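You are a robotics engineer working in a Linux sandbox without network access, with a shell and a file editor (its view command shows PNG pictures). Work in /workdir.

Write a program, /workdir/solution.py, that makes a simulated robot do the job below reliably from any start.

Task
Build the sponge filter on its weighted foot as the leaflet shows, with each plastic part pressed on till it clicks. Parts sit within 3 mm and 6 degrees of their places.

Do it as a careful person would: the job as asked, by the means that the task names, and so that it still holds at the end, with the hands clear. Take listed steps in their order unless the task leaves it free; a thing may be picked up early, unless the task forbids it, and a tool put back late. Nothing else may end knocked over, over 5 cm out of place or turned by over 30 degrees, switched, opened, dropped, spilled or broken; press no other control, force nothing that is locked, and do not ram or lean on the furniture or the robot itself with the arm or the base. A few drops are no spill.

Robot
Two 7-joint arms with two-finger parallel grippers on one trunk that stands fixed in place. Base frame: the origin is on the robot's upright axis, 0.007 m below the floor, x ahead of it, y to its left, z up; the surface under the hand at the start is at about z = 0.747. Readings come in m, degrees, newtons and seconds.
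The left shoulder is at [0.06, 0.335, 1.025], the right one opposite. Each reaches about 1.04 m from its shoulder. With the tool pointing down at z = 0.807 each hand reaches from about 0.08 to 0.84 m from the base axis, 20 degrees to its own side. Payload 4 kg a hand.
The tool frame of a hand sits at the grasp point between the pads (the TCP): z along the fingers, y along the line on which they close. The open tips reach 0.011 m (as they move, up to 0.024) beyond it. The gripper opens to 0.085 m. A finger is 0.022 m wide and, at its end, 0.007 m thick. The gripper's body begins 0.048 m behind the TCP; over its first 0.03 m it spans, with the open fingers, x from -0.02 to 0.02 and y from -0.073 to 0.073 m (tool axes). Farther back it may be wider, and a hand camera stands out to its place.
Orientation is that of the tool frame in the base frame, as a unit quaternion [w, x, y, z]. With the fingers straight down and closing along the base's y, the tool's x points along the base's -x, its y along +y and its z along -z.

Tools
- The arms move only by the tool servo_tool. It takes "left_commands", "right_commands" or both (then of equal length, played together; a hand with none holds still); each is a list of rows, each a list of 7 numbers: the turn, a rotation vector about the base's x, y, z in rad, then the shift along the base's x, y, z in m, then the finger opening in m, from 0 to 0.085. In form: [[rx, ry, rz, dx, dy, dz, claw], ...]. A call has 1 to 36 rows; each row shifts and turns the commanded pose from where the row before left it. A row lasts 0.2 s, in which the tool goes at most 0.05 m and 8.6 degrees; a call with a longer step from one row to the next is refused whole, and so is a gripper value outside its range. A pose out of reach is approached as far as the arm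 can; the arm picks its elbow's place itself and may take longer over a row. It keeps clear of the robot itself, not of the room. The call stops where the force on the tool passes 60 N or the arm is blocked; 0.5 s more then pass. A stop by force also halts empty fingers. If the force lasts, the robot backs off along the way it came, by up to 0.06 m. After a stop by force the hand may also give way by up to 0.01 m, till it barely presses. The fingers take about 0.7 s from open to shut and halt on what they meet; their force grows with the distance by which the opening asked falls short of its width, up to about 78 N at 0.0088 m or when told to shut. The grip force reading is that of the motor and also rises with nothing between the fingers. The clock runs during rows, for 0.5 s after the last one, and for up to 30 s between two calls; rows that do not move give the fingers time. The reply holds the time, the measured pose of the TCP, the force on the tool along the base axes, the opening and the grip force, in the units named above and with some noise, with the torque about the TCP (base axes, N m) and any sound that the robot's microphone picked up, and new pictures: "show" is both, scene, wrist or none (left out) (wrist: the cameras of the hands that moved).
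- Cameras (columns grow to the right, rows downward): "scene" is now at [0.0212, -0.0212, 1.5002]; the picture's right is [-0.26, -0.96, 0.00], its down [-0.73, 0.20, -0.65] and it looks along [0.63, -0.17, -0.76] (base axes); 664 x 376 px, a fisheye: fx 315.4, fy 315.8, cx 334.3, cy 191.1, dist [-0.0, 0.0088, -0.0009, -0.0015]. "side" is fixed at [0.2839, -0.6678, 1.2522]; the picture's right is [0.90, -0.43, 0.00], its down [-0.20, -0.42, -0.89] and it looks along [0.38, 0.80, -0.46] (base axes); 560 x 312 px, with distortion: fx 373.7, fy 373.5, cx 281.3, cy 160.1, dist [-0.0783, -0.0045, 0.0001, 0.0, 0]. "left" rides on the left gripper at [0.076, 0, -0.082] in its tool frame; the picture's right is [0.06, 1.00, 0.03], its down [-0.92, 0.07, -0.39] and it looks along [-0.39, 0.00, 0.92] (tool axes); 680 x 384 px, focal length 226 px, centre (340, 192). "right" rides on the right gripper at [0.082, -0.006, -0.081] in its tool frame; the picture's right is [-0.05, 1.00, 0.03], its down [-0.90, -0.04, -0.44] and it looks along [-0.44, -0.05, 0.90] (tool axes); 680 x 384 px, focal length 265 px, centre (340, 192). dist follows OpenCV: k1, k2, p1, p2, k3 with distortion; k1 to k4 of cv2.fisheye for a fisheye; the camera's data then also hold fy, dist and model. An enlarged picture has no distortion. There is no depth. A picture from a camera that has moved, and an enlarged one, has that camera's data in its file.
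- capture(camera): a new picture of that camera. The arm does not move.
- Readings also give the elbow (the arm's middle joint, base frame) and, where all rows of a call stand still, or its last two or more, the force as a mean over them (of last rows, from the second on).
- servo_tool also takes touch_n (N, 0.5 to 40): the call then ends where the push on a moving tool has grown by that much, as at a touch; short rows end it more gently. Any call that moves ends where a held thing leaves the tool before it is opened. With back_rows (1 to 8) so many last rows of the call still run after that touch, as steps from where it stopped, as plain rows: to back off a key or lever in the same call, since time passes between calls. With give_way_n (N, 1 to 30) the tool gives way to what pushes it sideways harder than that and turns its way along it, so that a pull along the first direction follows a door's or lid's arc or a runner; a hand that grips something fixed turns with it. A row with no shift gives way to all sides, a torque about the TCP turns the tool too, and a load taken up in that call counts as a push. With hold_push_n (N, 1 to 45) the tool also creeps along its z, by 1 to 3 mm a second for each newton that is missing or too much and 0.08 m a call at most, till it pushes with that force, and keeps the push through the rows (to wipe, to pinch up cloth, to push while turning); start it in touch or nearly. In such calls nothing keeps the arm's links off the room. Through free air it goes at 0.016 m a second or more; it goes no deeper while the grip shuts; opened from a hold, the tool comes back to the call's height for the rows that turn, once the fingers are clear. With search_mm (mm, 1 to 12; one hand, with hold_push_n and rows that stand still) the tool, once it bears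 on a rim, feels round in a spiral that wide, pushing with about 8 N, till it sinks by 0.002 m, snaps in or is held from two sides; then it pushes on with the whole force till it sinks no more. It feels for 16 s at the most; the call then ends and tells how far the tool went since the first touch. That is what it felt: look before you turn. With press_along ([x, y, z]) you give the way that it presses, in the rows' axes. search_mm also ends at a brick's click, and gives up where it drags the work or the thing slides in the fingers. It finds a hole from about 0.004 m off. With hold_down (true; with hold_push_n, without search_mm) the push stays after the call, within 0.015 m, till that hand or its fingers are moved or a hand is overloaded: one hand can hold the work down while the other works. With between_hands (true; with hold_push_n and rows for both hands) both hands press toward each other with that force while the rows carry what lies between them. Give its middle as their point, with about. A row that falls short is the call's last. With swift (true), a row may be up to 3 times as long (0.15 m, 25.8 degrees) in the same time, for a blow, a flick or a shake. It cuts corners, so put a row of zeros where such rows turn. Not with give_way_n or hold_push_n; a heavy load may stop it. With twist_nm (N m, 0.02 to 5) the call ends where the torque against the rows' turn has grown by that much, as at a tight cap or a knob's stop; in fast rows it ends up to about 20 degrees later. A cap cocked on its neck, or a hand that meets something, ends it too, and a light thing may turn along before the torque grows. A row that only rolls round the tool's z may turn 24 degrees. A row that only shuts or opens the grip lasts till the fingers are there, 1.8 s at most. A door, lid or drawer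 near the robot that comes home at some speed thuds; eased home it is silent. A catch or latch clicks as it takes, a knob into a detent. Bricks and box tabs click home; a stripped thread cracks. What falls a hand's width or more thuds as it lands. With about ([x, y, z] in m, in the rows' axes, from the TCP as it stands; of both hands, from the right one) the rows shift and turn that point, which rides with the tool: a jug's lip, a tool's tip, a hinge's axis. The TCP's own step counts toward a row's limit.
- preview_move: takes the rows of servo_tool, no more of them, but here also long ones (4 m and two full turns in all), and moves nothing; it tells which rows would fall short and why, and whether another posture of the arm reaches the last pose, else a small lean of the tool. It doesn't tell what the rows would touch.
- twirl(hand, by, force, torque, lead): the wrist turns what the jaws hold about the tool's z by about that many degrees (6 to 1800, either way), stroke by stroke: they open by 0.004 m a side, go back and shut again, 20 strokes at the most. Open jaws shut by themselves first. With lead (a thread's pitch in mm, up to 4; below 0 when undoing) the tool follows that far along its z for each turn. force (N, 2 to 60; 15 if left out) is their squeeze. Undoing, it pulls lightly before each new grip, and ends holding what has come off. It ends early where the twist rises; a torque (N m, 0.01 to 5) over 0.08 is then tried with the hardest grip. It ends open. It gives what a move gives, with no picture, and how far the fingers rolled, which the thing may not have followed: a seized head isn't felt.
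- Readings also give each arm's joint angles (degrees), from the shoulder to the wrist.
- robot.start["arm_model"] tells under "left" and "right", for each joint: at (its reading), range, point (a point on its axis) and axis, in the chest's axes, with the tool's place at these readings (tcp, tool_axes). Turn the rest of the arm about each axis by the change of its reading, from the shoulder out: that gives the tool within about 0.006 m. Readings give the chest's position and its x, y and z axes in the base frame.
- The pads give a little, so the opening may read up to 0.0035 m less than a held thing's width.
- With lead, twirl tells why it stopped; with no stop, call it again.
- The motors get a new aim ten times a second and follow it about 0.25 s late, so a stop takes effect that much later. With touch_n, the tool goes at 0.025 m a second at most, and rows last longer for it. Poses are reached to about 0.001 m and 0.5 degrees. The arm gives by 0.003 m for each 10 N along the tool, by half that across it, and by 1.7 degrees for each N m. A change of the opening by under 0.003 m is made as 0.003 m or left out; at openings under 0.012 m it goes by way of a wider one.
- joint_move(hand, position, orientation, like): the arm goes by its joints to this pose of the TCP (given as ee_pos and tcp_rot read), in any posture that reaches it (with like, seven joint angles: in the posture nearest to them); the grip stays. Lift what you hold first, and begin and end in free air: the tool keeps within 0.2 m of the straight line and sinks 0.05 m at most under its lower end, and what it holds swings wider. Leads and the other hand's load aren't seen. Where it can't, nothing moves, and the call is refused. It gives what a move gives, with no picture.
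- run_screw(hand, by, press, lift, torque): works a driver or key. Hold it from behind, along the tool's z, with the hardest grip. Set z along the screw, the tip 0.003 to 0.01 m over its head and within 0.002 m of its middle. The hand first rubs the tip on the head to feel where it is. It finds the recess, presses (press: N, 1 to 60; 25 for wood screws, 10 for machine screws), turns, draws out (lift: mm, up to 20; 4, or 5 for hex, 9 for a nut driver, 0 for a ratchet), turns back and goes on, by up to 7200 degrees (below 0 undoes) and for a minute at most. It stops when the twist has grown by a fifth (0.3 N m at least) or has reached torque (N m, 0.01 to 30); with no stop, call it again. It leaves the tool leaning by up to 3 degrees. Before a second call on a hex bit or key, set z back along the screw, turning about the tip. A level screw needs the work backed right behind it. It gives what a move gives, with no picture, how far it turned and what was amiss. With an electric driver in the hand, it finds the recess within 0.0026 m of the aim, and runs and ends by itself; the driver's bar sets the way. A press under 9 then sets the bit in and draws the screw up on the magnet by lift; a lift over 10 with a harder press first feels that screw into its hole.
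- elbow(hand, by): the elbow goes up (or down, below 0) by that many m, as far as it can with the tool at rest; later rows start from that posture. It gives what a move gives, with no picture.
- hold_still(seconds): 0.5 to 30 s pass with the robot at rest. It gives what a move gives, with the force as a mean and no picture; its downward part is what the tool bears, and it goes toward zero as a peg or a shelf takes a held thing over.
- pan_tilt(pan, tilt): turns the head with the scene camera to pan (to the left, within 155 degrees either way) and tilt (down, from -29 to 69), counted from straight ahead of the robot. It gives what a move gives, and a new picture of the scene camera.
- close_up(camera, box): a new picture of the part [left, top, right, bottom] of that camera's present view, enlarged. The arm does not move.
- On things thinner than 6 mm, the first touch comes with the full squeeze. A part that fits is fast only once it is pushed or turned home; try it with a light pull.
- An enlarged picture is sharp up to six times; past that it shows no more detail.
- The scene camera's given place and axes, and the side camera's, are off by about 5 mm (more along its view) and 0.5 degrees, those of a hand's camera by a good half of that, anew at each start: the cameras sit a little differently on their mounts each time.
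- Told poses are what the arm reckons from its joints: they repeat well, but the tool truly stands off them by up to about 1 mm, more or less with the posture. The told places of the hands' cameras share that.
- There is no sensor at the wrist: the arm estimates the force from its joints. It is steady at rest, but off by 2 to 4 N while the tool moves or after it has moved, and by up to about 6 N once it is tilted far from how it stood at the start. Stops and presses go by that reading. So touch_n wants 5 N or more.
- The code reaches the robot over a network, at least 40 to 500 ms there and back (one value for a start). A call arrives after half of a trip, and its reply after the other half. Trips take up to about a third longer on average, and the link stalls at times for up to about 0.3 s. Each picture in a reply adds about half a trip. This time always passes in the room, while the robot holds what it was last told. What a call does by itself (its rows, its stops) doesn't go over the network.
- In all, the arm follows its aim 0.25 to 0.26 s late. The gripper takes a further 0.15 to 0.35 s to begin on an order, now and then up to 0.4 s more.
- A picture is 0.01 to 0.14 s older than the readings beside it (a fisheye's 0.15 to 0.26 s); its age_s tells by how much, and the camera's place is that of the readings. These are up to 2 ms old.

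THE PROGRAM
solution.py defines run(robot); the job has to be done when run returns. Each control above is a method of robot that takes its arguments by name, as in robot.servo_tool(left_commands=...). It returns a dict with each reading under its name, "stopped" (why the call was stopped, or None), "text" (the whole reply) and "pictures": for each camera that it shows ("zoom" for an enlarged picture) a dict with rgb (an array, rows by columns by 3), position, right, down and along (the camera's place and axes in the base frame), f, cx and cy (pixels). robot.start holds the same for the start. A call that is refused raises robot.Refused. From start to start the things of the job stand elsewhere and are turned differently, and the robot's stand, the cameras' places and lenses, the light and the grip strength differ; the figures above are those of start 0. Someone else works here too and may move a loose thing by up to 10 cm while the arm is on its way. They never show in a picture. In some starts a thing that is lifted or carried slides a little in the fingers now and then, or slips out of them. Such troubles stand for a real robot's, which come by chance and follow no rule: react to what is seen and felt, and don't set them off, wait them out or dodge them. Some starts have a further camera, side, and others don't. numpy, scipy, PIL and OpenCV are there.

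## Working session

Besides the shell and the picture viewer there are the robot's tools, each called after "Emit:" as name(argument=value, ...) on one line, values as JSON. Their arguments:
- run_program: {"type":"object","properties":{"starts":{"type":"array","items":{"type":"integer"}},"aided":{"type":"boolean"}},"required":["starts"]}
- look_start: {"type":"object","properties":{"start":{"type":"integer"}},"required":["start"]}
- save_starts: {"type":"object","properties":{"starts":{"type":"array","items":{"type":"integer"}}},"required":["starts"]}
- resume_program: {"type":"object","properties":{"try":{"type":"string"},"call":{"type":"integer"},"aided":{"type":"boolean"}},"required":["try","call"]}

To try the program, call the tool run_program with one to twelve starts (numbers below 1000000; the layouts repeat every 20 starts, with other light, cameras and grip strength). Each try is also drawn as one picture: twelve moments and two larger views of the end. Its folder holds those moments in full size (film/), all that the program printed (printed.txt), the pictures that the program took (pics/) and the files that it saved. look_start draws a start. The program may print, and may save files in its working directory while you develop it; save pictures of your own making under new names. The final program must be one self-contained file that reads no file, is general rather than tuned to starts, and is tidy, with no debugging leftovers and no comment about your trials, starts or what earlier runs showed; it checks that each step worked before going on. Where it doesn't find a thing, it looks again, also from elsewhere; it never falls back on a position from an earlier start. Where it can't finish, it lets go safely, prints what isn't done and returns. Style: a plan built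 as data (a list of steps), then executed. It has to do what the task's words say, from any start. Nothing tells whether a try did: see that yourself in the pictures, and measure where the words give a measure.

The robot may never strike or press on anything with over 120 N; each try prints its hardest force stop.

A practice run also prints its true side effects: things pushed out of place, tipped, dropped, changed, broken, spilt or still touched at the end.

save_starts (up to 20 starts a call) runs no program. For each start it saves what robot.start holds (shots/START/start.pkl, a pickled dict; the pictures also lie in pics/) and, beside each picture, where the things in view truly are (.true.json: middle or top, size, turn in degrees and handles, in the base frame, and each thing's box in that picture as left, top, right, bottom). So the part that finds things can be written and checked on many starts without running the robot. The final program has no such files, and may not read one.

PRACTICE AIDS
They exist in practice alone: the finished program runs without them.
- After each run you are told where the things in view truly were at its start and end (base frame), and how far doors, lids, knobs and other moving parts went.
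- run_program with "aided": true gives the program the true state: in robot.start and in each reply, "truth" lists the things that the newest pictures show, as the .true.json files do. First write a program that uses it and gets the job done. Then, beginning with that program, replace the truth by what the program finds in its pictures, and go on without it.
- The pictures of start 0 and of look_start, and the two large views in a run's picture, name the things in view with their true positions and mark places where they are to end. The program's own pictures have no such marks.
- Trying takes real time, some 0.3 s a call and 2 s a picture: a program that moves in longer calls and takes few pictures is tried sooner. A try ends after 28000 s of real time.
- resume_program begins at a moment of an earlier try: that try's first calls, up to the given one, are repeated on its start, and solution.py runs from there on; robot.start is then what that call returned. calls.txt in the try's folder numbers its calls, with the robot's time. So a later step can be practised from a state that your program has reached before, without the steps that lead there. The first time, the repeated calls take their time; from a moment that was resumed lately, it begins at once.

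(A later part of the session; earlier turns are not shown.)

```bash
cd /workdir; cat dev/src/10_geometry.py dev/src/20_vision.py
```

```text
import copy
import itertools
from contextlib import suppress
from dataclasses import dataclass, field, replace
from functools import cache, cached_property
from operator import attrgetter, itemgetter

import cv2
import numpy as np
from scipy.linalg import block_diag
from scipy.sparse.csgraph import dijkstra
from scipy.spatial import KDTree
from scipy.spatial.transform import Rotation

MM = 0.001
X, Y, Z = np.eye(3)
first = itemgetter(0)


# ---------------------------------------------------------------- geometry

def unit(v):
    v = np.asarray(v, float)
    return v / np.maximum(np.linalg.norm(v, axis=-1, keepdims=True), 1e-12)


def turn(axis, degrees):
    return cv2.Rodrigues(np.radians(degrees) * np.asarray(axis, float))[0]


def rotation_vector(R):
    return Rotation.from_matrix(R).as_rotvec()


def pointing(heading, tilt, roll=0):
    """The turn of a tool that points this far up from straight down; unrolled, it has its camera on top."""
    return turn(Z, heading) @ turn(Y, -tilt) @ turn(X, 180) @ turn(Z, roll)


def angle_between(a, b):
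    return np.degrees(np.arccos(np.clip(unit(a) @ unit(b).T, -1, 1)))


def turn_between(a, b):
    return np.degrees(np.arccos(np.clip(((a.R * b.R).sum() - 1) / 2, -1, 1)))


def heading_of(v):
    return np.degrees(np.arctan2(v[1], v[0]))


def level_part(v):
    return v * (1, 1, 0)


def grid(*axes):
    return np.stack(np.meshgrid(*axes, indexing="ij"), -1).reshape(-1, len(axes))


def spaced(a, b, step):
    """Values or points from a to b, both included, at most step apart."""
    return np.linspace(a, b, int(np.ceil(np.linalg.norm(np.subtract(b, a)) / step)) + 1)


def thinned(items, count):
    return items[np.linspace(0, len(items) - 1, min(count, len(items))).astype(int)]


def circle(radius, z, count):
    a = np.arange(count) * 2 * np.pi / count
    return np.c_[radius * np.cos(a), radius * np.sin(a), np.full(count, z)]


class Pose:
    """A rigid motion; pose @ other chains poses or moves points."""

    def __init__(self, R=None, p=(0, 0, 0)):
        self.R = np.eye(3) if R is None else np.asarray(R, float)
        self.p = np.asarray(p, float)
        self.x, self.y, self.z = self.R.T

    def __matmul__(self, other):
        if isinstance(other, Pose):
            return Pose(self.R @ other.R, self.R @ other.p + self.p)
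        return np.asarray(other) @ self.R.T + self.p

    @property
    def inverse(self):
        return Pose(self.R.T, -self.R.T @ self.p)

    def shifted(self, by):
        return Pose(self.R, self.p + by)

    def turned(self, R, about):
        return Pose(R @ self.R, R @ (self.p - about) + about)

    def way_to(self, other):
        """The rotation vector and the shift that lead to the other pose."""
        return np.r_[rotation_vector(other.R @ self.R.T), other.p - self.p]

    def toward(self, other, share):
        way = self.way_to(other) * share
        return Pose(cv2.Rodrigues(way[:3])[0] @ self.R, self.p + way[3:])

    def tilted_to(self, tilt):
        """Its turn, changed by the least that sets its z at this angle from the vertical."""
        return turn(unit(np.cross(Z, self.z)), tilt - angle_between(Z, self.z)) @ self.R


class Round:
    """A solid of revolution. Its outline runs upward as (radius, height) in mm; marks are circles on its faces."""

    def __init__(self, outline, marks=(), pose=Pose()):
        self.outline = np.array(outline) * MM
        self.circles = np.array([*outline, *marks]) * MM
        self.bands = [(a, b) for a, b in zip(self.outline, self.outline[1:]) if b[1] > a[1]]
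        self.pose = pose
        self.hulls = [pose @ np.vstack([circle(*a, 24), circle(*b, 24)]) for a, b in self.bands]

    def skin(self, step):
        closed = [(0, self.outline[0, 1]), *self.outline, (0, self.outline[-1, 1])]
        rings = np.vstack([spaced(a, b, step)[1:] for a, b in zip(closed, closed[1:])])
        return self.pose @ np.vstack([circle(r, z, int(2 * np.pi * r / step) + 1) for r, z in rings])

    def edges(self, eye, step):
        """Points and tangents of its circles and of its contour as seen from the eye."""
        eye = self.pose.inverse @ eye
        points = [circle(r, z, int(2 * np.pi * r / step) + 3) for r, z in self.circles]
        tangents = [np.c_[-p[:, 1], p[:, 0], 0 * p[:, 2]] for p in points]
        for (r0, z0), (r1, z1) in self.bands:
            cosine = (r0 + (eye[2] - z0) * (r1 - r0) / (z1 - z0)) / max(np.hypot(*eye[:2]), 1e-9)
            for side in (-1, 1) if abs(cosine) < 1 else ():
                a = np.arctan2(eye[1], eye[0]) + side * np.arccos(cosine)
                out = np.array([np.cos(a), np.sin(a), 0])
                line = spaced(out * r0 + Z * z0, out * r1 + Z * z1, step)
                points.append((line[1:] + line[:-1]) / 2)
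                tangents.append(line[1:] - line[:-1])
        return self.pose @ np.vstack(points), unit(np.vstack(tangents)) @ self.pose.R.T

    def hides(self, eye, points):
        back = self.pose.inverse
        eye, points = back @ eye, back @ points
        (r0, z0), (r1, z1) = np.transpose(self.bands, (1, 2, 0))[..., None]
        (x, y, z), (dx, dy, dz) = points.T, unit(eye - points).T + 1e-9
        enter, leave = np.sort([(z0 - z) / dz, (z1 - z) / dz], 0).clip(0.4 * MM, np.linalg.norm(eye - points, axis=1))
        probes = np.array([enter, leave, np.clip(-(x * dx + y * dy) / (dx * dx + dy * dy), enter, leave)])
        radius = r0 + (r1 - r0) * (z + probes * dz - z0) / (z1 - z0)
        return ((np.hypot(x + probes * dx, y + probes * dy) < radius - 0.02 * MM) & (enter < leave)).any((0, 1))


class Block:
    """A box between two corners in mm. Lines, if given, are the edges by which it is known in a picture."""

    def __init__(self, low, high, lines=None, pose=Pose()):
        self.low, self.high = np.minimum(low, high) * MM, np.maximum(low, high) * MM
        self.pose = pose
        corners = grid(*zip(self.low, self.high))
        self.hulls = [pose @ corners]
        self.lines = (np.array(lines) * MM if lines else
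                      [(a, b) for a, b in itertools.combinations(corners, 2) if (a != b).sum() == 1])

    def skin(self, step):
        points = grid(*(spaced(a, b, step) for a, b in zip(self.low, self.high)))
        return self.pose @ points[(np.isclose(points, self.low) | np.isclose(points, self.high)).any(1)]

    def edges(self, eye, step):
        lines = [spaced(a, b, step) for a, b in self.lines]
        points = np.vstack([(line[1:] + line[:-1]) / 2 for line in lines])
        return self.pose @ points, unit(np.vstack([np.diff(line, axis=0) for line in lines])) @ self.pose.R.T

    def hides(self, eye, points):
        back = self.pose.inverse
        eye, points = back @ eye, back @ points
        way = eye - points + 1e-12
        a, b = (self.low + 0.02 * MM - points) / way, (self.high - 0.02 * MM - points) / way
        enter, leave = np.minimum(a, b).max(1).clip(0), np.maximum(a, b).min(1)
        return (enter < leave) & (leave < 1)


class Shape:
    """A rigid thing made of rounds and blocks."""

    def __init__(self, *pieces, grain=2.5 * MM):
        self.pieces, self.grain = pieces, grain
        self.hulls = [hull for piece in pieces for hull in piece.hulls]
        self.corners = np.vstack(self.hulls)
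        self.radius, self.height = self.corners[:, 1:].max(0)
        self.middle = Z * (self.height + self.corners[:, 2].min()) / 2
        self.reach = np.linalg.norm(self.corners - self.middle, axis=1).max()

    @cached_property
    def skin(self):
        return np.vstack([piece.skin(self.grain) for piece in self.pieces])

    def hides(self, pose, eye, points):
        back = pose.inverse
        return np.any([piece.hides(back @ eye, back @ points) for piece in self.pieces], 0)

    def edges(self, pose, eye, step):
        """Points and tangents of the edges that the eye can see."""
        found = [piece.edges(pose.inverse @ eye, step) for piece in self.pieces]
        points, tangents = pose @ np.vstack([f[0] for f in found]), np.vstack([f[1] for f in found]) @ pose.R.T
        seen = ~self.hides(pose, eye, points)
        return points[seen], tangents[seen]

    def pieces_at(self, pose):
        pieces = [copy.copy(piece) for piece in self.pieces]
        for piece in pieces:
            piece.pose, piece.hulls = pose @ piece.pose, [pose @ hull for hull in piece.hulls]
        return pieces

    def centred(self, R, middle):
        return Pose(R, middle - R @ self.middle)

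    def rest_height(self, R):
        """How high its middle is over a level surface on which it rests, turned by R."""
        return -((self.corners - self.middle) @ R[2]).min()


# ---------------------------------------------------------------- pictures and model fitting

EDGE_CONTRAST = 0.035


@dataclass
class Picture:
    """A picture in which the table is about (1, 1, 1).

    Screens are (shape, pose) of what may be in the way; doubt is how far off the camera's place may be.
    """

    image: np.ndarray
    camera: Pose
    f: float
    centre: np.ndarray
    screens: tuple = ()
    doubt: float = 0.01 * MM
    fisheye: list = None

    @property
    def size(self):
        return np.array(self.image.shape[1::-1])

    def behind(self, *screens):
        return replace(self, screens=(*self.screens, *screens))

    def shifted(self, by):
        """The picture as if the camera, and all that is in its way, stood elsewhere."""
        return replace(self, camera=self.camera.shifted(by), screens=[(shape, pose.shifted(by)) for shape, pose in self.screens])

    def project(self, points):
        q = (points - self.camera.p) @ self.camera.R
        flat = q[..., :2] / np.maximum(q[..., 2:], 0.005)
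        if self.fisheye is not None:
            angle = np.arctan(np.linalg.norm(flat, axis=-1, keepdims=True))
            flat = unit(flat) * angle * np.polyval([*self.fisheye[::-1], 1], angle ** 2)
        return self.f * flat + self.centre

    def ray(self, pixels):
        q = (np.asarray(pixels) - self.centre) / self.f
        return q @ self.camera.R[:, :2].T + self.camera.z

    def on_level(self, pixels, z):
        ray = self.ray(pixels)
        return self.camera.p + ray * (z - self.camera.p[2]) / ray[..., 2:]

    def scale(self, point):
        """Pixels to a metre at this point."""
        return self.f / ((point - self.camera.p) @ self.camera.z)

    def firmness(self, point):
        """The inverse covariance of the camera's place, which is least sure along the view of this point."""
        ray = unit(point - self.camera.p)
        return (np.eye(3) - 0.9 * np.outer(ray, ray)) / self.doubt ** 2

    def shows(self, points):
        pixels = self.project(points)
        seen = ((pixels > 3) & (pixels < self.size - 4)).all(1)
        for shape, pose in self.screens:
            seen &= ~shape.hides(pose, self.camera.p, points)
        return seen

    def sample(self, pixels):
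        u, v = np.atleast_2d(*np.moveaxis(pixels.astype(np.float32), -1, 0))
        colours = cv2.remap(self.image, u, v, cv2.INTER_LINEAR, borderMode=cv2.BORDER_REPLICATE)
        return colours.reshape(pixels.shape[:-1] + self.image.shape[2:])

    def window(self, point, half, pixel):
        """The square of this half width round a point, resampled to this pixel size (both in m)."""
        shrink = pixel * self.scale(point)
        count = int(2 * half / pixel) | 1
        corner = self.project(point) - shrink * (count // 2)
        image = cv2.GaussianBlur(self.image, (0, 0), 0.4 * shrink) if shrink > 1.3 else self.image
        image = cv2.warpAffine(image, np.c_[shrink * np.eye(2), corner], (count, count),
                               flags=cv2.INTER_LINEAR | cv2.WARP_INVERSE_MAP, borderMode=cv2.BORDER_REPLICATE)
        return replace(self, image=image, f=self.f / shrink, centre=(self.centre - corner) / shrink)

    def silhouette(self, shape, pose):
        mask = np.zeros(self.image.shape[:2], np.uint8)
        for hull in shape.hulls:
            pixels = np.round(np.clip(self.project(pose @ hull), -2e4, 2e4) * 16).astype(np.int32)
            cv2.fillConvexPoly(mask, cv2.convexHull(pixels), 1, shift=4)
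        return mask

    def outline(self, shape, pose, step):
        """The points of the shape's visible edges, their pixels and the edges' normals in the picture."""
        points, tangents = shape.edges(pose, self.camera.p, step)
        seen = self.shows(points)
        points, tangents = points[seen], tangents[seen]
        pixels = self.project(points)
        along = unit(self.project(points + 0.1 * MM * tangents) - pixels)
        return points, pixels, np.c_[-along[:, 1], along[:, 0]]

    def surface(self, shape, pose):
        """Pixels spread over what can be seen of the shape."""
        points = pose @ thinned(shape.skin, 701)
        return self.project(points[self.behind((shape, pose)).shows(points)])

    def nearest_edges(self, pixels, normals, span):
        """For each pixel, the offset along its normal to the likeliest edge within the span, and how sure that is."""
        offsets = np.arange(-np.ceil(span) - 2, np.ceil(span) + 2.1, 0.5)
        line = pixels[:, None] + offsets[:, None] * normals[:, None]
        along = np.c_[normals[:, 1], -normals[:, 0]][:, None]
        colours = np.mean([self.sample(line + k * along) for k in (-2, -1, 0, 1, 2)], 0)
        slope = np.linalg.norm(colours[:, 3:] - colours[:, :-3], axis=2)
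        contrast = (slope / (np.linalg.norm(colours[:, 3:] + colours[:, :-3], axis=2) / 2 + 0.3))[:, 1:-1]
        before, here, after = slope[:, :-2], slope[:, 1:-1], slope[:, 2:]
        place = (offsets[1:-4] + 0.75) + 0.25 * (after - before) / np.maximum(2 * here - before - after, 1e-6)
        sure = contrast ** 2 / (contrast ** 2 + EDGE_CONTRAST ** 2) * (here >= before) * (here > after)
        place = np.where(sure > 0, place, 0)
        best = np.arange(len(pixels)), (sure * contrast ** 0.3 * np.exp(-(place / span) ** 2)).argmax(1)
        return place[best], sure[best]


@dataclass
class Fit:
    """A shape at a pose that may be off by shift (m) along and by swing (degrees) about these axes.

    Once it is refined, support is the share of its edges that the pictures show.
    """

    shape: Shape
    pose: Pose
    shift: object = 0.02
    swing: object = 30
    axes: np.ndarray = field(default_factory=lambda: np.eye(3))
    support: float = 0.0

    @property
    def middle(self):
        return self.pose @ self.shape.middle

    @property
    def firmness(self):
        frame = np.kron(np.eye(2), self.axes)
        return frame / np.r_[np.radians(self.swing) * np.ones(3), self.shift * np.ones(3)] ** 2 @ frame.T


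def refine(guesses, pictures, span=2 * MM):
    """Fit the guesses to the edges in the pictures, which may each slide by about their doubt."""
    fits = [replace(guess) for guess in guesses]
    prior = block_diag(*(fit.firmness for fit in fits), *(picture.firmness(fits[0].middle) for picture in pictures))
    state = np.zeros(len(prior))
    for share in (1, 1, 0.7, 0.5, 0.35, 0.25, 0, 0, 0):
        normal, right = prior.copy(), -prior @ state
        for i, fit in enumerate(fits):
            met = [[0.0] * 3]
            for k, picture in enumerate(pictures):
                columns = np.r_[6 * i + np.arange(6), 6 * len(fits) + 3 * k + np.arange(3)]
                slide = state[columns[6:]]
                others = [(other.shape, other.pose.shifted(slide)) for other in fits if other is not fit]
                scale = picture.scale(fit.middle)
                points, pixels, normals = picture.behind(*others).outline(fit.shape, fit.pose.shifted(slide), 5 / scale)
                if len(points) < 8:
                    continue
                reach = max(share * span * scale, 2.5)
                offsets, sure = picture.nearest_edges(pixels, normals, reach)
                lean = ((pixels - picture.centre) * normals).sum(1) / picture.f
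                pull = (np.c_[normals, -lean] @ picture.camera.R.T) * picture.scale(points)[:, None]
                rows = np.c_[np.cross(points - fit.middle, pull), pull, pull]
                weights = sure / (1 + (2.5 * offsets / reach) ** 2) ** 2 / reach ** 2
                normal[np.ix_(columns, columns)] += rows.T @ (rows * weights[:, None])
                right[columns] += rows.T @ (offsets * weights)
                met.append(sure * np.exp(-(offsets / max(1.2, 0.25 * MM * scale)) ** 2))
            fit.support = np.concatenate(met).mean()
        change = np.linalg.solve(normal, right)
        state += change
        for fit, (swing, shift) in zip(fits, change[:6 * len(fits)].reshape(-1, 2, 3)):
            fit.pose = fit.pose.turned(cv2.Rodrigues(swing)[0], fit.middle).shifted(shift)
    return fits


def blurred(image, sigma):
    return cv2.GaussianBlur(np.float32(image), (0, 0), sigma)


def grown(mask, pixels):
    return cv2.dilate(mask, cv2.getStructuringElement(cv2.MORPH_ELLIPSE, (2 * pixels + 1,) * 2))


def depth_in(mask):
    """How far each pixel lies inside the mask."""
    return cv2.distanceTransform(np.uint8(mask), cv2.DIST_L2, 5)


def edge_maps(image):
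    """For each of eight directions of the normal, how much each pixel looks like such an edge."""
    image = blurred(image, 0.6)
    gx, gy = cv2.Sobel(image, -1, 1, 0, scale=1 / 8), cv2.Sobel(image, -1, 0, 1, scale=1 / 8)
    xx, xy, yy = (gx * gx).sum(2), (gx * gy).sum(2), (gy * gy).sum(2)
    power = xx + yy + 1e-9
    sure = power / (power + (EDGE_CONTRAST * (np.linalg.norm(image, axis=2) + 0.3)) ** 2)
    angles = np.arange(8) * np.pi / 8
    return [blurred(sure * ((c * c * xx + 2 * c * s * xy + s * s * yy) / power) ** 4, 0.7)
            for c, s in zip(np.cos(angles), np.sin(angles))]


class Matcher:
    """Scores a shape in one picture for small offsets of its middle, by edges and by colour."""

    def __init__(self, shape, picture, middle, offsets, colour, pixel):
        self.shape, self.whole, self.middle, self.colour, self.pixel = shape, picture, middle, colour, pixel
        shifts = (picture.project(middle + offsets) - picture.project(middle)) / (pixel * picture.scale(middle))
        shifts = shifts.clip(-70, 70)
        self.slack = int(np.abs(shifts).max()) + 1
        self.shifts = tuple(np.round(shifts).astype(int).T[::-1] + self.slack)
        stretch = np.linalg.norm(picture.ray(picture.project(middle)))
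        self.view = picture.window(middle, 1.3 * stretch * shape.reach + (self.slack + 7) * pixel, pixel)
        maps = edge_maps(self.view.image) + ([np.float32(colour(self.view.image))] if colour else [])
        self.maps = np.lib.stride_tricks.sliding_window_view(np.array(maps), (2 * self.slack + 1,) * 2, (1, 2))

    def mean(self, channels, pixels):
        u, v = np.clip(np.round(pixels).astype(int) - self.slack, 0, self.maps.shape[1] - 1).T
        return self.maps[channels, v, u].sum(0) / (len(pixels) + 3)

    def colour_in(self, mask):
        pixels = thinned(np.argwhere(mask)[:, ::-1], 97)
        points = self.view.camera.p + self.view.ray(pixels) * self.view.f / self.view.scale(self.middle)
        return self.mean(8, pixels[self.whole.shows(points)])

    def scores(self, R):
        pose = self.shape.centred(R, self.middle)
        points, _, normals = self.whole.outline(self.shape, pose, 2.5 * self.pixel)
        channels = np.round(np.arctan2(normals[:, 1], normals[:, 0]) * 8 / np.pi).astype(int) % 8
        score = self.mean(channels, self.view.project(points))
        if self.colour:
            mask = self.view.silhouette(self.shape, pose)
            score = score + 0.6 * (self.colour_in(mask) - self.colour_in(grown(mask, 4) - grown(mask, 1)))
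        return grown(score, round(self.whole.doubt / self.pixel))[self.shifts]


def search(shape, pictures, middle, turns, offsets, colour=None, pixel=None):
    """Try the shape in each of the turns with its middle at each of the offsets: (score, pose), the best first."""
    matchers = [Matcher(shape, picture, middle, offsets, colour, pixel or shape.reach / 28) for picture in pictures]
    hits = []
    for R in turns:
        scores = np.mean([matcher.scores(R) for matcher in matchers], 0)
        hits.append((scores.max(), shape.centred(R, middle + offsets[scores == scores.max()].mean(0))))
    return sorted(hits, key=first, reverse=True)


def offsets_within(extents, step):
    return grid(*(spaced(-extent, extent, step) for extent in extents))


def tones(image):
    """Lightness, redness and blueness of each pixel, as logarithms; all three are 0 for the table."""
    r, g, b = np.moveaxis(np.log((image + 0.05) / 1.05), -1, 0)
    return np.stack([(r + g + b) / 3, r - g, b - g], -1)


def colour_within(lightness, redness, blueness):
    """A function that tells, from 0 to 1, how well pixels keep within these ranges of tones."""
    low, high = np.float32([lightness, redness, blueness]).T

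    def likeness(image):
        seen = tones(image)
        beyond = np.maximum(low - seen, seen - high).clip(0) / np.float32([0.2, 0.06, 0.06])
        return np.exp(-(beyond ** 2).sum(-1))

    return likeness


def commonest_colour(colours):
    """The colour round which most of these colours lie."""
    spread = tones(colours / np.median(colours)) / (0.25, 0.05, 0.05)
    near = np.linalg.norm(thinned(spread, 150)[:, None] - spread, axis=2) < 1.5
    return np.median(colours[near[near.sum(1).argmax()]], 0) + 1e-3
```

```bash
cd /workdir; cat dev/src/40_finding.py; cat dev/debug.py
```

```text
# ---------------------------------------------------------------- finding the things in pictures

WORK_AREA = (0.25, 1.1), (-0.85, 0.8)


@dataclass
class Sighting:
    """Where a thing seems to be from one eye, with the share of its picture that agrees."""

    score: float
    pose: Pose
    eye: np.ndarray

    def middle_when(self, thing, R, level):
        """The point of the line of sight at which the thing's middle is if it rests turned by R."""
        ray = self.pose @ thing.shape.middle - self.eye
        under = 0 if thing is FOOT or thing in BOARDS else BOARD_HEIGHT / 2
        return self.eye + ray * (level + under + thing.shape.rest_height(R) - self.eye[2]) / ray[2]


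def peaks(response, least, share, radius, count):
    """The middles of the highest hills of a response, each cut off at this share of its height."""
    found = []
    while len(found) < count and response.max() > least:
        _, height, _, top = cv2.minMaxLoc(response)
        near = cv2.circle(np.zeros(response.shape, np.uint8), top, int(radius), 1, -1)
        hills = cv2.connectedComponents(near * (response > share * height))[1]
        hill = hills == hills[top[::-1]]
        response[grown(np.uint8(hill), 3) > 0] = 0
        found.append(np.argwhere(hill).mean(0)[::-1])
    return found


class TableMap:
    """Close-ups from one place, joined to a picture of the table's plane at 1 mm a pixel and evened out in light."""

    def __init__(self, pictures, level):
        (near, far), (right, left) = WORK_AREA
        eye = pictures[0].camera.p
        chart = Picture(np.zeros((round((far - near) / MM), round((left - right) / MM), 3), np.float32),
                        Pose(np.c_[-Y, -X, -Z], eye), (eye[2] - level) / MM, np.array([left - eye[1], far - eye[0]]) / MM)
        self.chart, self.level = chart, level
        self.points = chart.on_level(np.dstack(np.meshgrid(*map(np.arange, chart.size))), level)
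        total = np.full((*self.points.shape[:2], 1), 1e-6, np.float32)
        for picture in pictures:
            pixels = np.float32(picture.project(self.points))
            weight = replace(picture, image=depth_in(np.pad(np.ones(picture.size[::-1] - 2), 1)).clip(0, 40))
            weight = weight.sample(pixels)[..., None]
            chart.image += picture.sample(pixels) * weight
            total += weight
        chart.image /= total
        self.open = total[..., 0] >= 1
        for screen in pictures[0].screens:
            self.cover(*screen)
        self.even_out()
        chart.image[total[..., 0] < 1] = 1

    def even_out(self):
        small = cv2.resize(self.chart.image * self.open[..., None], None, fx=0.125, fy=0.125, interpolation=cv2.INTER_AREA)
        light = np.ones_like(small)
        for sigma in (20, 12, 8):
            bare = (np.linalg.norm(tones(small / light) / (0.35, 0.09, 0.09), axis=2, keepdims=True) < 1).repeat(3, 2)
            light = (blurred(small * bare, sigma) + 0.01 * light) / (blurred(bare, sigma) + 0.01)
        self.chart.image /= cv2.resize(light, tuple(self.chart.size))

    def cover(self, shape, pose):
        self.open &= grown(self.chart.silhouette(shape, pose), 5) == 0

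    def claim(self, thing, pose):
        """Take the pixels of this thing out of the search for others."""
        inside = grown(self.chart.silhouette(thing.shape, pose), 3) > 0
        self.open[inside] &= thing.colour(self.chart.image[inside]) < 0.2

    def colour_spots(self, thing):
        """Pixels round which the thing's colour gathers in about its size."""
        likeness = thing.colour(blurred(self.chart.image, 1)[::2, ::2]) * self.open[::2, ::2]
        size = thing.shape.radius / (2 * MM)
        return peaks(blurred(likeness, 0.7 * size) - blurred(likeness, 2 * size), 0.06, 0.35, thing.shape.reach / MM, 4)

    def circle_spots(self, thing):
        """Pixels round which edges form a circle as wide as the thing."""
        maps = edge_maps(blurred(self.chart.image, 1)[::2, ::2])
        rim = np.round(circle(thing.shape.radius / (2 * MM), 0, 16)).astype(int)
        response = np.mean([np.roll(grown(maps[k % 8], 1), (-v, -u), (0, 1)) for k, (u, v, _) in enumerate(rim)], 0)
        return peaks(blurred(response, 0.7) * (depth_in(self.open) > 10)[::2, ::2], 0.3, 0.7, thing.shape.radius / MM, 2)

    def sightings(self, thing):
        """The thing tried in all its rests at its likely spots; the best come first."""
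        spots = self.colour_spots(thing)
        if thing in (FOOT, *RINGS):
            spots += [spot for spot in self.circle_spots(thing) if all(np.linalg.norm(spot - s) > 8 for s in spots)]
        score = attrgetter("score")
        return sorted((max((self.sighting(thing, rest, 2 * spot) for rest in thing.rests), key=score) for spot in spots),
                      key=score, reverse=True)

    def sighting(self, thing, rest, pixel):
        shape, eye, turns = thing.shape, self.chart.camera.p, thing.turns(*rest, 3 if thing in BOARDS else 12)
        rough = Sighting(0, shape.centred(turns[0], self.chart.on_level(pixel, self.level)), eye)
        step, slack = max(shape.reach / 40, 0.8 * MM), min(0.5 * shape.reach, 0.04)
        score, pose = search(shape, [self.chart], rough.middle_when(thing, turns[0], self.level), turns,
                             offsets_within((slack, slack, 0), step), thing.colour, step)[0]
        return Sighting(score * (1 if rest[0] == thing.rests[0][0] else 0.9), pose, eye)

    def bare_points(self):
        """Points of the table with nothing round them."""
        bare = np.linalg.norm(tones(blurred(self.chart.image, 2)) / (0.5, 0.1, 0.1), axis=2) < 1
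        return self.points[::20, ::20][depth_in(np.pad((bare & self.open)[:-1], ((0, 1), (0, 0))))[::20, ::20] > 25]

    def clutter(self):
        """Points that cover all else of some size on the table, each thing taken for a heap."""
        odd = np.linalg.norm(tones(blurred(self.chart.image, 2)) / (1.1, 0.25, 0.25), axis=2) > 1
        heaps = grown(np.uint8(depth_in(odd & self.open) > 12), 12)
        heights = np.minimum(15 + 1.5 * depth_in(heaps), 110) * MM
        return (self.points + heights[..., None] * Z)[::6, ::6][heaps[::6, ::6] > 0]


def colour_share(thing, pose, pictures):
    shares = [thing.colour(picture.sample(pixels)) for picture in pictures
              if len(pixels := picture.surface(thing.shape, pose))]
    return np.concatenate([[0.0], *shares]).mean()


def merit(thing, fit, pictures):
    """How well edges and colour bear a fit out, from 0 to 1."""
    return fit.support * (0.7 + 0.3 * colour_share(thing, fit.pose, pictures))


SURE = 0.4
ON_THE_LEVEL = {"shift": np.array([0.02, 0.02, 0.0001]), "swing": np.array([0.03, 0.03, 10])}


def best_poses(hits, count):
    return [pose for _, pose in sorted(hits, key=first, reverse=True)[:count]]


def best_fit(thing, guesses, pictures, **doubts):
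    """Refine each of these poses: the merit and the pose of the best fit."""
    span = max(2 * MM, thing.shape.reach / 20)
    fits = [refine([Fit(thing.shape, pose, **doubts)], pictures, span)[0] for pose in guesses]
    return max(((merit(thing, fit, pictures), fit.pose) for fit in fits), key=first)


def measured_pose(thing, sighting, pictures, level):
    """The thing's pose in pictures from two places, or None if it isn't about where it was sighted."""
    slack, step, doubts = (0.035, 0.035, 0.02) if thing is FOOT else (0.018, 0.018, 0.012), 12, {}
    if thing in BOARDS:
        slack, step, doubts = (0.02, 0.02, 0), 3, ON_THE_LEVEL
    offsets = offsets_within(slack, max(thing.shape.reach / 28, 0.8 * MM))
    best = -1, None
    for rests in (thing.rests, thing.leans):
        if rests and best[0] < 0.65:
            hits = []
            for turns in (thing.turns(*rest, step) for rest in rests):
                middle = sighting.middle_when(thing, turns[0], level)
                hits += search(thing.shape, pictures, middle, turns, offsets, thing.colour)[:2]
            best = max(best, best_fit(thing, best_poses(hits, 5), pictures, **doubts), key=first)
    if best[0] < 0.75:
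        nudges = offsets_within((1, 1, 0), 1) * max(thing.shape.reach / 20, MM)
        spins = [] if thing.round or thing in BOARDS else [best[1] @ Pose(turn(Z, spin)) for spin in range(20, 360, 20)]
        best = best_fit(thing, [*map(best[1].shifted, nudges), *spins], pictures, **doubts)
    if best[0] < SURE:
        return None
    return core_right_way_up(best[1], pictures) if thing is CORE else best[1]


def core_right_way_up(pose, pictures):
    """The core's slots come nearer to its lower end than to its upper one."""
    def slots_near_lower_end(pose):
        points = pose @ np.vstack([circle(10.8 * MM, z * MM, 90) for z in (14, 16, 18)])
        return sum(np.abs(np.diff(picture.sample(picture.project(points))[:, 1]))
                   @ picture.behind((CORE.shape, pose)).shows(points)[1:] for picture in pictures)

    if pose.z[2] > 0.9:
        return pose
    return max(pose, pose @ CORE.end_for_end, key=slots_near_lower_end)


def find_pegs(board, pictures):
    """The pose of the pair of pegs at one end of the board, or None if it has none."""
    fits = [refine([Fit(PEGS, board @ Pose(turn(Z, angle)), 2 * MM, 0.5)], pictures)[0] for angle in (0, 180)]
    best = max(fits, key=attrgetter("support"))
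    return best.pose if best.support > 0.28 else None


def find_leaflet(picture, places):
    """The rough pose of the leaflet at one of these places, or None. It is known by its dark first and last drawings."""
    light = replace(picture, image=blurred(tones(picture.image)[..., 0], 4 * MM * picture.scale(places.mean(0))))
    ink = (PANELS[[0, -1], None] + offsets_within((0.025, 0, 0), 0.025) - 0.01 * Z).reshape(-1, 3)
    paper = (PANELS[1:-1, None] + grid((-0.034, 0.034), [0], (-0.015, 0.008))).reshape(-1, 3)
    hits = []
    for yaw in range(-126, -53, 3):
        R = turn(Z, yaw) @ turn(X, -LEAFLET_LEAN)
        dark, white = (light.sample(picture.project(places[:, None] + probes @ R.T)) for probes in (ink, paper))
        scores = white.mean(1) - 2 * white.std(1) - dark.mean(1) - dark.std(1)
        hits.append((scores.max(), Pose(R, places[scores.argmax()])))
    score, pose = max(hits, key=first)
    return pose if score > 0.4 else None


def fitted_leaflet(picture, rough):
    turns = [turn(Z, yaw) @ rough.R for yaw in range(-12, 13)]
    hits = search(LEAFLET, [picture], rough @ LEAFLET.middle, turns, offsets_within((0.03, 0.03, 0), 2 * MM), pixel=2.5 * MM)
    return refine([Fit(LEAFLET, hits[0][1], **ON_THE_LEVEL)], [picture], 4 * MM)[0].pose


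def read_ring_order(picture, leaflet):
    """The rings in the order of the panels that bring them in, each drawn in the middle of its panel."""
    drawn = {CERAMIC: (-0.5, 0.1, -0.2), COARSE: (-1.1, -0.8, 0.6), FINE: (-1.4, 0, 0)}

    def tone(panel, aside):
        patch = PANELS[panel - 1] + aside * X + offsets_within((0.01, 0, 0.006), 2 * MM)
        return np.median(tones(picture.sample(picture.project(leaflet @ patch))), 0)

    seen = np.array([tone(panel, 0) - tone(panel, -0.036) for panel in RING_PANELS])
    return min(itertools.permutations(RINGS), key=lambda order: ((seen - [drawn[part] for part in order]) ** 2).sum())


# ================================================================ DEBUG (dev builds only)
import pickle, time, traceback
np.set_printoptions(precision=1, suppress=True, linewidth=200)
_LOG = open("log.txt", "w"); _S = dict(n=0, T={}, t=0, link=None, depth=0)
_NAMES = {"weighted foot": "weighted filter foot"}
def log(*a): print("%6.1f" % _S["t"], *a, file=_LOG, flush=True)
def _draw(P, items, tag):
    im = (255 * np.clip(P.image * 150 / 255, 0, 1) ** .7).astype("uint8")[..., ::-1].copy()
    for s, pose in items:
        _, px, _ = P.outline(s, pose, 7 / P.scale(pose @ s.middle))
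        for u in px: cv2.circle(im, tuple(np.round(u * 16).astype(int)), 12, (255, 0, 255), -1, cv2.LINE_AA, 4)
    return im
def _save(Ps, items, tag, extra=None):
    _S["n"] += 1; name = "d%03d_%s" % (_S["n"], tag.replace(" ", "_"))
    ims = [_draw(P, items, tag) for P in Ps]
    ims = [cv2.resize(im, (round(im.shape[1] * 384 / im.shape[0]), 384), interpolation=cv2.INTER_AREA) if len(ims) > 1 else im for im in ims]
    cv2.imwrite(name + ".jpg", np.hstack(ims))
    return name
def _raw(P): return dict(image=np.float16(P.image), camera=(P.camera.R, P.camera.p), f=P.f, centre=P.centre, doubt=P.doubt)
def _err(thing, pose):
    t = _S["T"].get(_NAMES.get(thing.name, thing.name))
    if thing in BOARDS and "tube board" in _S["T"]: t = min((v for k, v in _S["T"].items() if k.endswith("board")), key=lambda v: np.linalg.norm(v["centre"] - pose.p))
    return "" if t is None else "err%s tilt %.1f/%d" % ((pose @ thing.shape.middle - t["centre"]) / MM, angle_between(Z, pose.z), t["tilt"])
def _rel(thing):
    T = _S["T"]; t = T.get(thing.name); f = T.get("weighted filter foot")
    return "" if not (t and f) else "TRUE%s %d foot%s %d" % ((np.array(t["centre"]) - f["centre"]) / MM + Z * (14 - t["size"][2] * 500), t["tilt"], f["centre"], f["tilt"])
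def _wrap(owner, name, after=None, before=None):
    f = owner[name] if isinstance(owner, dict) else getattr(owner, name)
    def g(*a, **k):
        if before: before(*a, **k)
        t = time.process_time(); r = f(*a, **k); _S["dt"] = time.process_time() - t
        if after:
            try: after(r, *a, **k)
            except Exception: log("DEBUGERR", traceback.format_exc().splitlines()[-1])
        return r
    if isinstance(owner, dict): owner[name] = g
    else: setattr(owner, name, g)
def _call(r, s, name, **k):
    _S["t"] = r.get("time", _S["t"]) or _S["t"]
    for t in r.get("truth") or []: _S["T"][t["name"]] = t
    if r.get("stopped") or r.get("heard"): log("   !", name, str(r.get("stopped"))[:60], "heard", r.get("heard"))
    if name == "joint_move":
        d = np.abs(np.array(r[k["hand"] + "_joint angles"]) - k["like"]).max()
        log("   jm", k["hand"], np.round(k["position"] * 1000), np.round(k["like"]), "OFF %d" % d if d > 8 else "")
    if name == "servo_tool" and _S.get("press"):
        h, p0 = _S["press"]; w = p0.way_to(h.pose)
        log("   pr", w[3:] / MM, np.degrees(w[:3]), h.reading("contact_force"), h.reading("finger_gap"), h.reading("gripper_force"))
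_wrap(Link, "call", _call)
_init = Setback.__init__
def _sb(s, *a):
    _init(s, *a); log("   jm refused" if "refused" in a[0] else "SETBACK " + a[0]); _S["sb"] = _S.get("sb", 0) + ("refused" not in a[0]) + 3 * ("to be found" in a[0])
    if _S["sb"] > _LIMIT: raise RuntimeError("too many setbacks")
_LIMIT = 25
Setback.__init__ = _sb
def _bf(r, thing, *a, **k): _S["merit"] = r[0]; _S["pose"] = r[1]
_wrap(globals(), "best_fit", _bf)
def _mp(r, thing, sighting, pictures, level):
    n = _save(pictures, [(thing.shape, _S["pose"])], "meas " + thing.name) if r is None or pictures[0].f > 300 or thing in BOARDS else ""
    log(" measured", thing.name, "%.2f" % _S["merit"], "NONE" if r is None else _err(thing, r), "%.1fs" % _S["dt"], n[:4])
_wrap(globals(), "measured_pose", _mp)
_wrap(globals(), "find_pegs", lambda r, *a: log(" pegs", r and r.y))
def _ti(r, s, table):
    n = _save([table.chart], [(t.shape, v[0].pose) for t, v in r.items() if v] + s.screens(), "map")
    log(" map", " ".join("%s:%s" % (t.name.split()[-1][:4], "/".join("%.2f" % x.score for x in v[:2])) for t, v in r.items()).replace("0.", "."), "%.1fs" % _S["dt"], n[:4])
_wrap(Scene, "take_in", _ti)
_wrap(Scene, "follow_filter", lambda r, s, P: log(" follow", r, s.foot.p / MM, "%.1fs" % _S["dt"], "" if r else _save([P], [(s.filter_shape(), s.foot)], "follow")))
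_wrap(Hand, "calibrate", lambda r, s: log(" calib", s.side, s.camera_error.p / MM, np.degrees(rotation_vector(s.camera_error.R))))
def _state(scene):
    P = lambda p: p and (p.R, p.p); key = lambda t: (*PARTS, *BOARDS).index(t)
    return dict(level=scene.level, bare=scene.bare, clutter=np.float32(scene.clutter), foot=P(scene.foot), leaflet=P(scene.leaflet), built={key(t): P(p) for t, p in scene.built.items()},
                measured={key(t): P(p) for t, p in scene.measured.items()}, sighted={key(t): P(v[0].pose) for t, v in scene.sighted.items() if v}, pegs=[P(p) for p in scene.pegs.values() if p])
def _pg(g, scene, hands, part, *a):
    _S["n"] += 1; pickle.dump((_state(scene), (*PARTS, *BOARDS).index(part)), open("d%03d_scene.pkl" % _S["n"], "wb"))
    if g is None: return log(" GRASP none", part.name, "%.1fs" % _S["dt"], _S["n"])
    t, u = g.pose @ g.hold, g.goal @ g.hold
    log(" GRASP", part.name, g.hand.side, "cost %.1f" % g.cost, "w %.0f/%.0f" % (g.width / MM, g.opening / MM), "in tool", g.hold.inverse.p / MM, "pick tilt %.0f roll %.0f place tilt %.0f hd %.0f" % (angle_between(t.z, -Z), 90 - angle_between(t.y, Z), angle_between(u.z, -Z), heading_of(forward_of(u))), "%.1fs" % _S["dt"], _S["n"])
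_wrap(globals(), "plan_grasp", _pg)
def _keep(r, *a, **k): _S["last"] = r
_wrap(View, "close_up", _keep)
_la = Surveyor.look_again
def _look(s, hand, part, pose):
    try: return _la(s, hand, part, pose)
    finally: log(" again %.2f" % _S["merit"], (_S["pose"] @ part.shape.middle - pose @ part.shape.middle) / MM, _err(part, _S["pose"]), _save([_S["last"]], [(part.shape, _S["pose"])], "again")[:4])
Surveyor.look_again = _look
def _rf(r, *a, **k): _S["fits"] = r
_wrap(globals(), "refine", _rf)
def _paf(r, s, guesses, pictures, *a, **k):
    sc = s.scene; part = s.step.part; pose = r or _S["pose"]; w = guesses[0].way_to(pose)
    n = _save([P.behind((sc.filter_shape(), sc.foot), (part.shape, pose)) for P in pictures], [(part.shape, pose), (sc.socket.shape, sc.foot @ sc.built[sc.socket])], "at " + part.name)
    log(" held" if "axes" in k else " INSPECT", "NONE" if r is None else "", "%.2f" % _S["merit"], "sup", np.round([f.support * 100 for f in _S["fits"]]), "d", w[3:] / MM, np.degrees(w[:3]), "rel", (pose @ part.shape.middle - part.shape.middle - sc.foot.p) / MM, _rel(part), "gap %.1f" % (s.hand.other.reading("finger_gap") / MM), *("%.0f/%.0f" % (heading_of(sc.top - P.camera.p), 90 - angle_between(P.camera.p - sc.top, Z)) for P in pictures), n[:4])
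_wrap(Watcher, "part_near", _paf)
def _p0(s, *a, **k): _S["press"] = (s, s.pose)
def _p1(r, s, point, depth, force, *a, **k): _S["press"] = None; log(" pressed %.1f of %.1f" % (r / MM, depth / MM))
_wrap(Hand, "press", _p1, _p0)
_wrap(Hand, "check_load", None, lambda s: log(" check gap %.1f of %.1f asked %.1f F %.0f" % (s.reading("finger_gap") / MM, s.load.width / MM, s.opening / MM, s.reading("gripper_force"))))
_wrap(Builder, "turn_over", None, lambda s, step: log(" TURN OVER"))
_wrap(Builder, "perform", None, lambda s, step: log("=====", step.part.name))
_wrap(Builder, "push", None, lambda s, step, pose: log(" PUSH", step.part.name))
_run = run
def run(robot):
    t = time.time()
    try: _run(robot)
    except Exception: log("CRASH", "limit" if _S.get("sb", 0) > _LIMIT else traceback.format_exc()[-900:]); print("CRASH")
    log("END real %.0f cpu %.0f" % (time.time() - t, time.process_time()))
```

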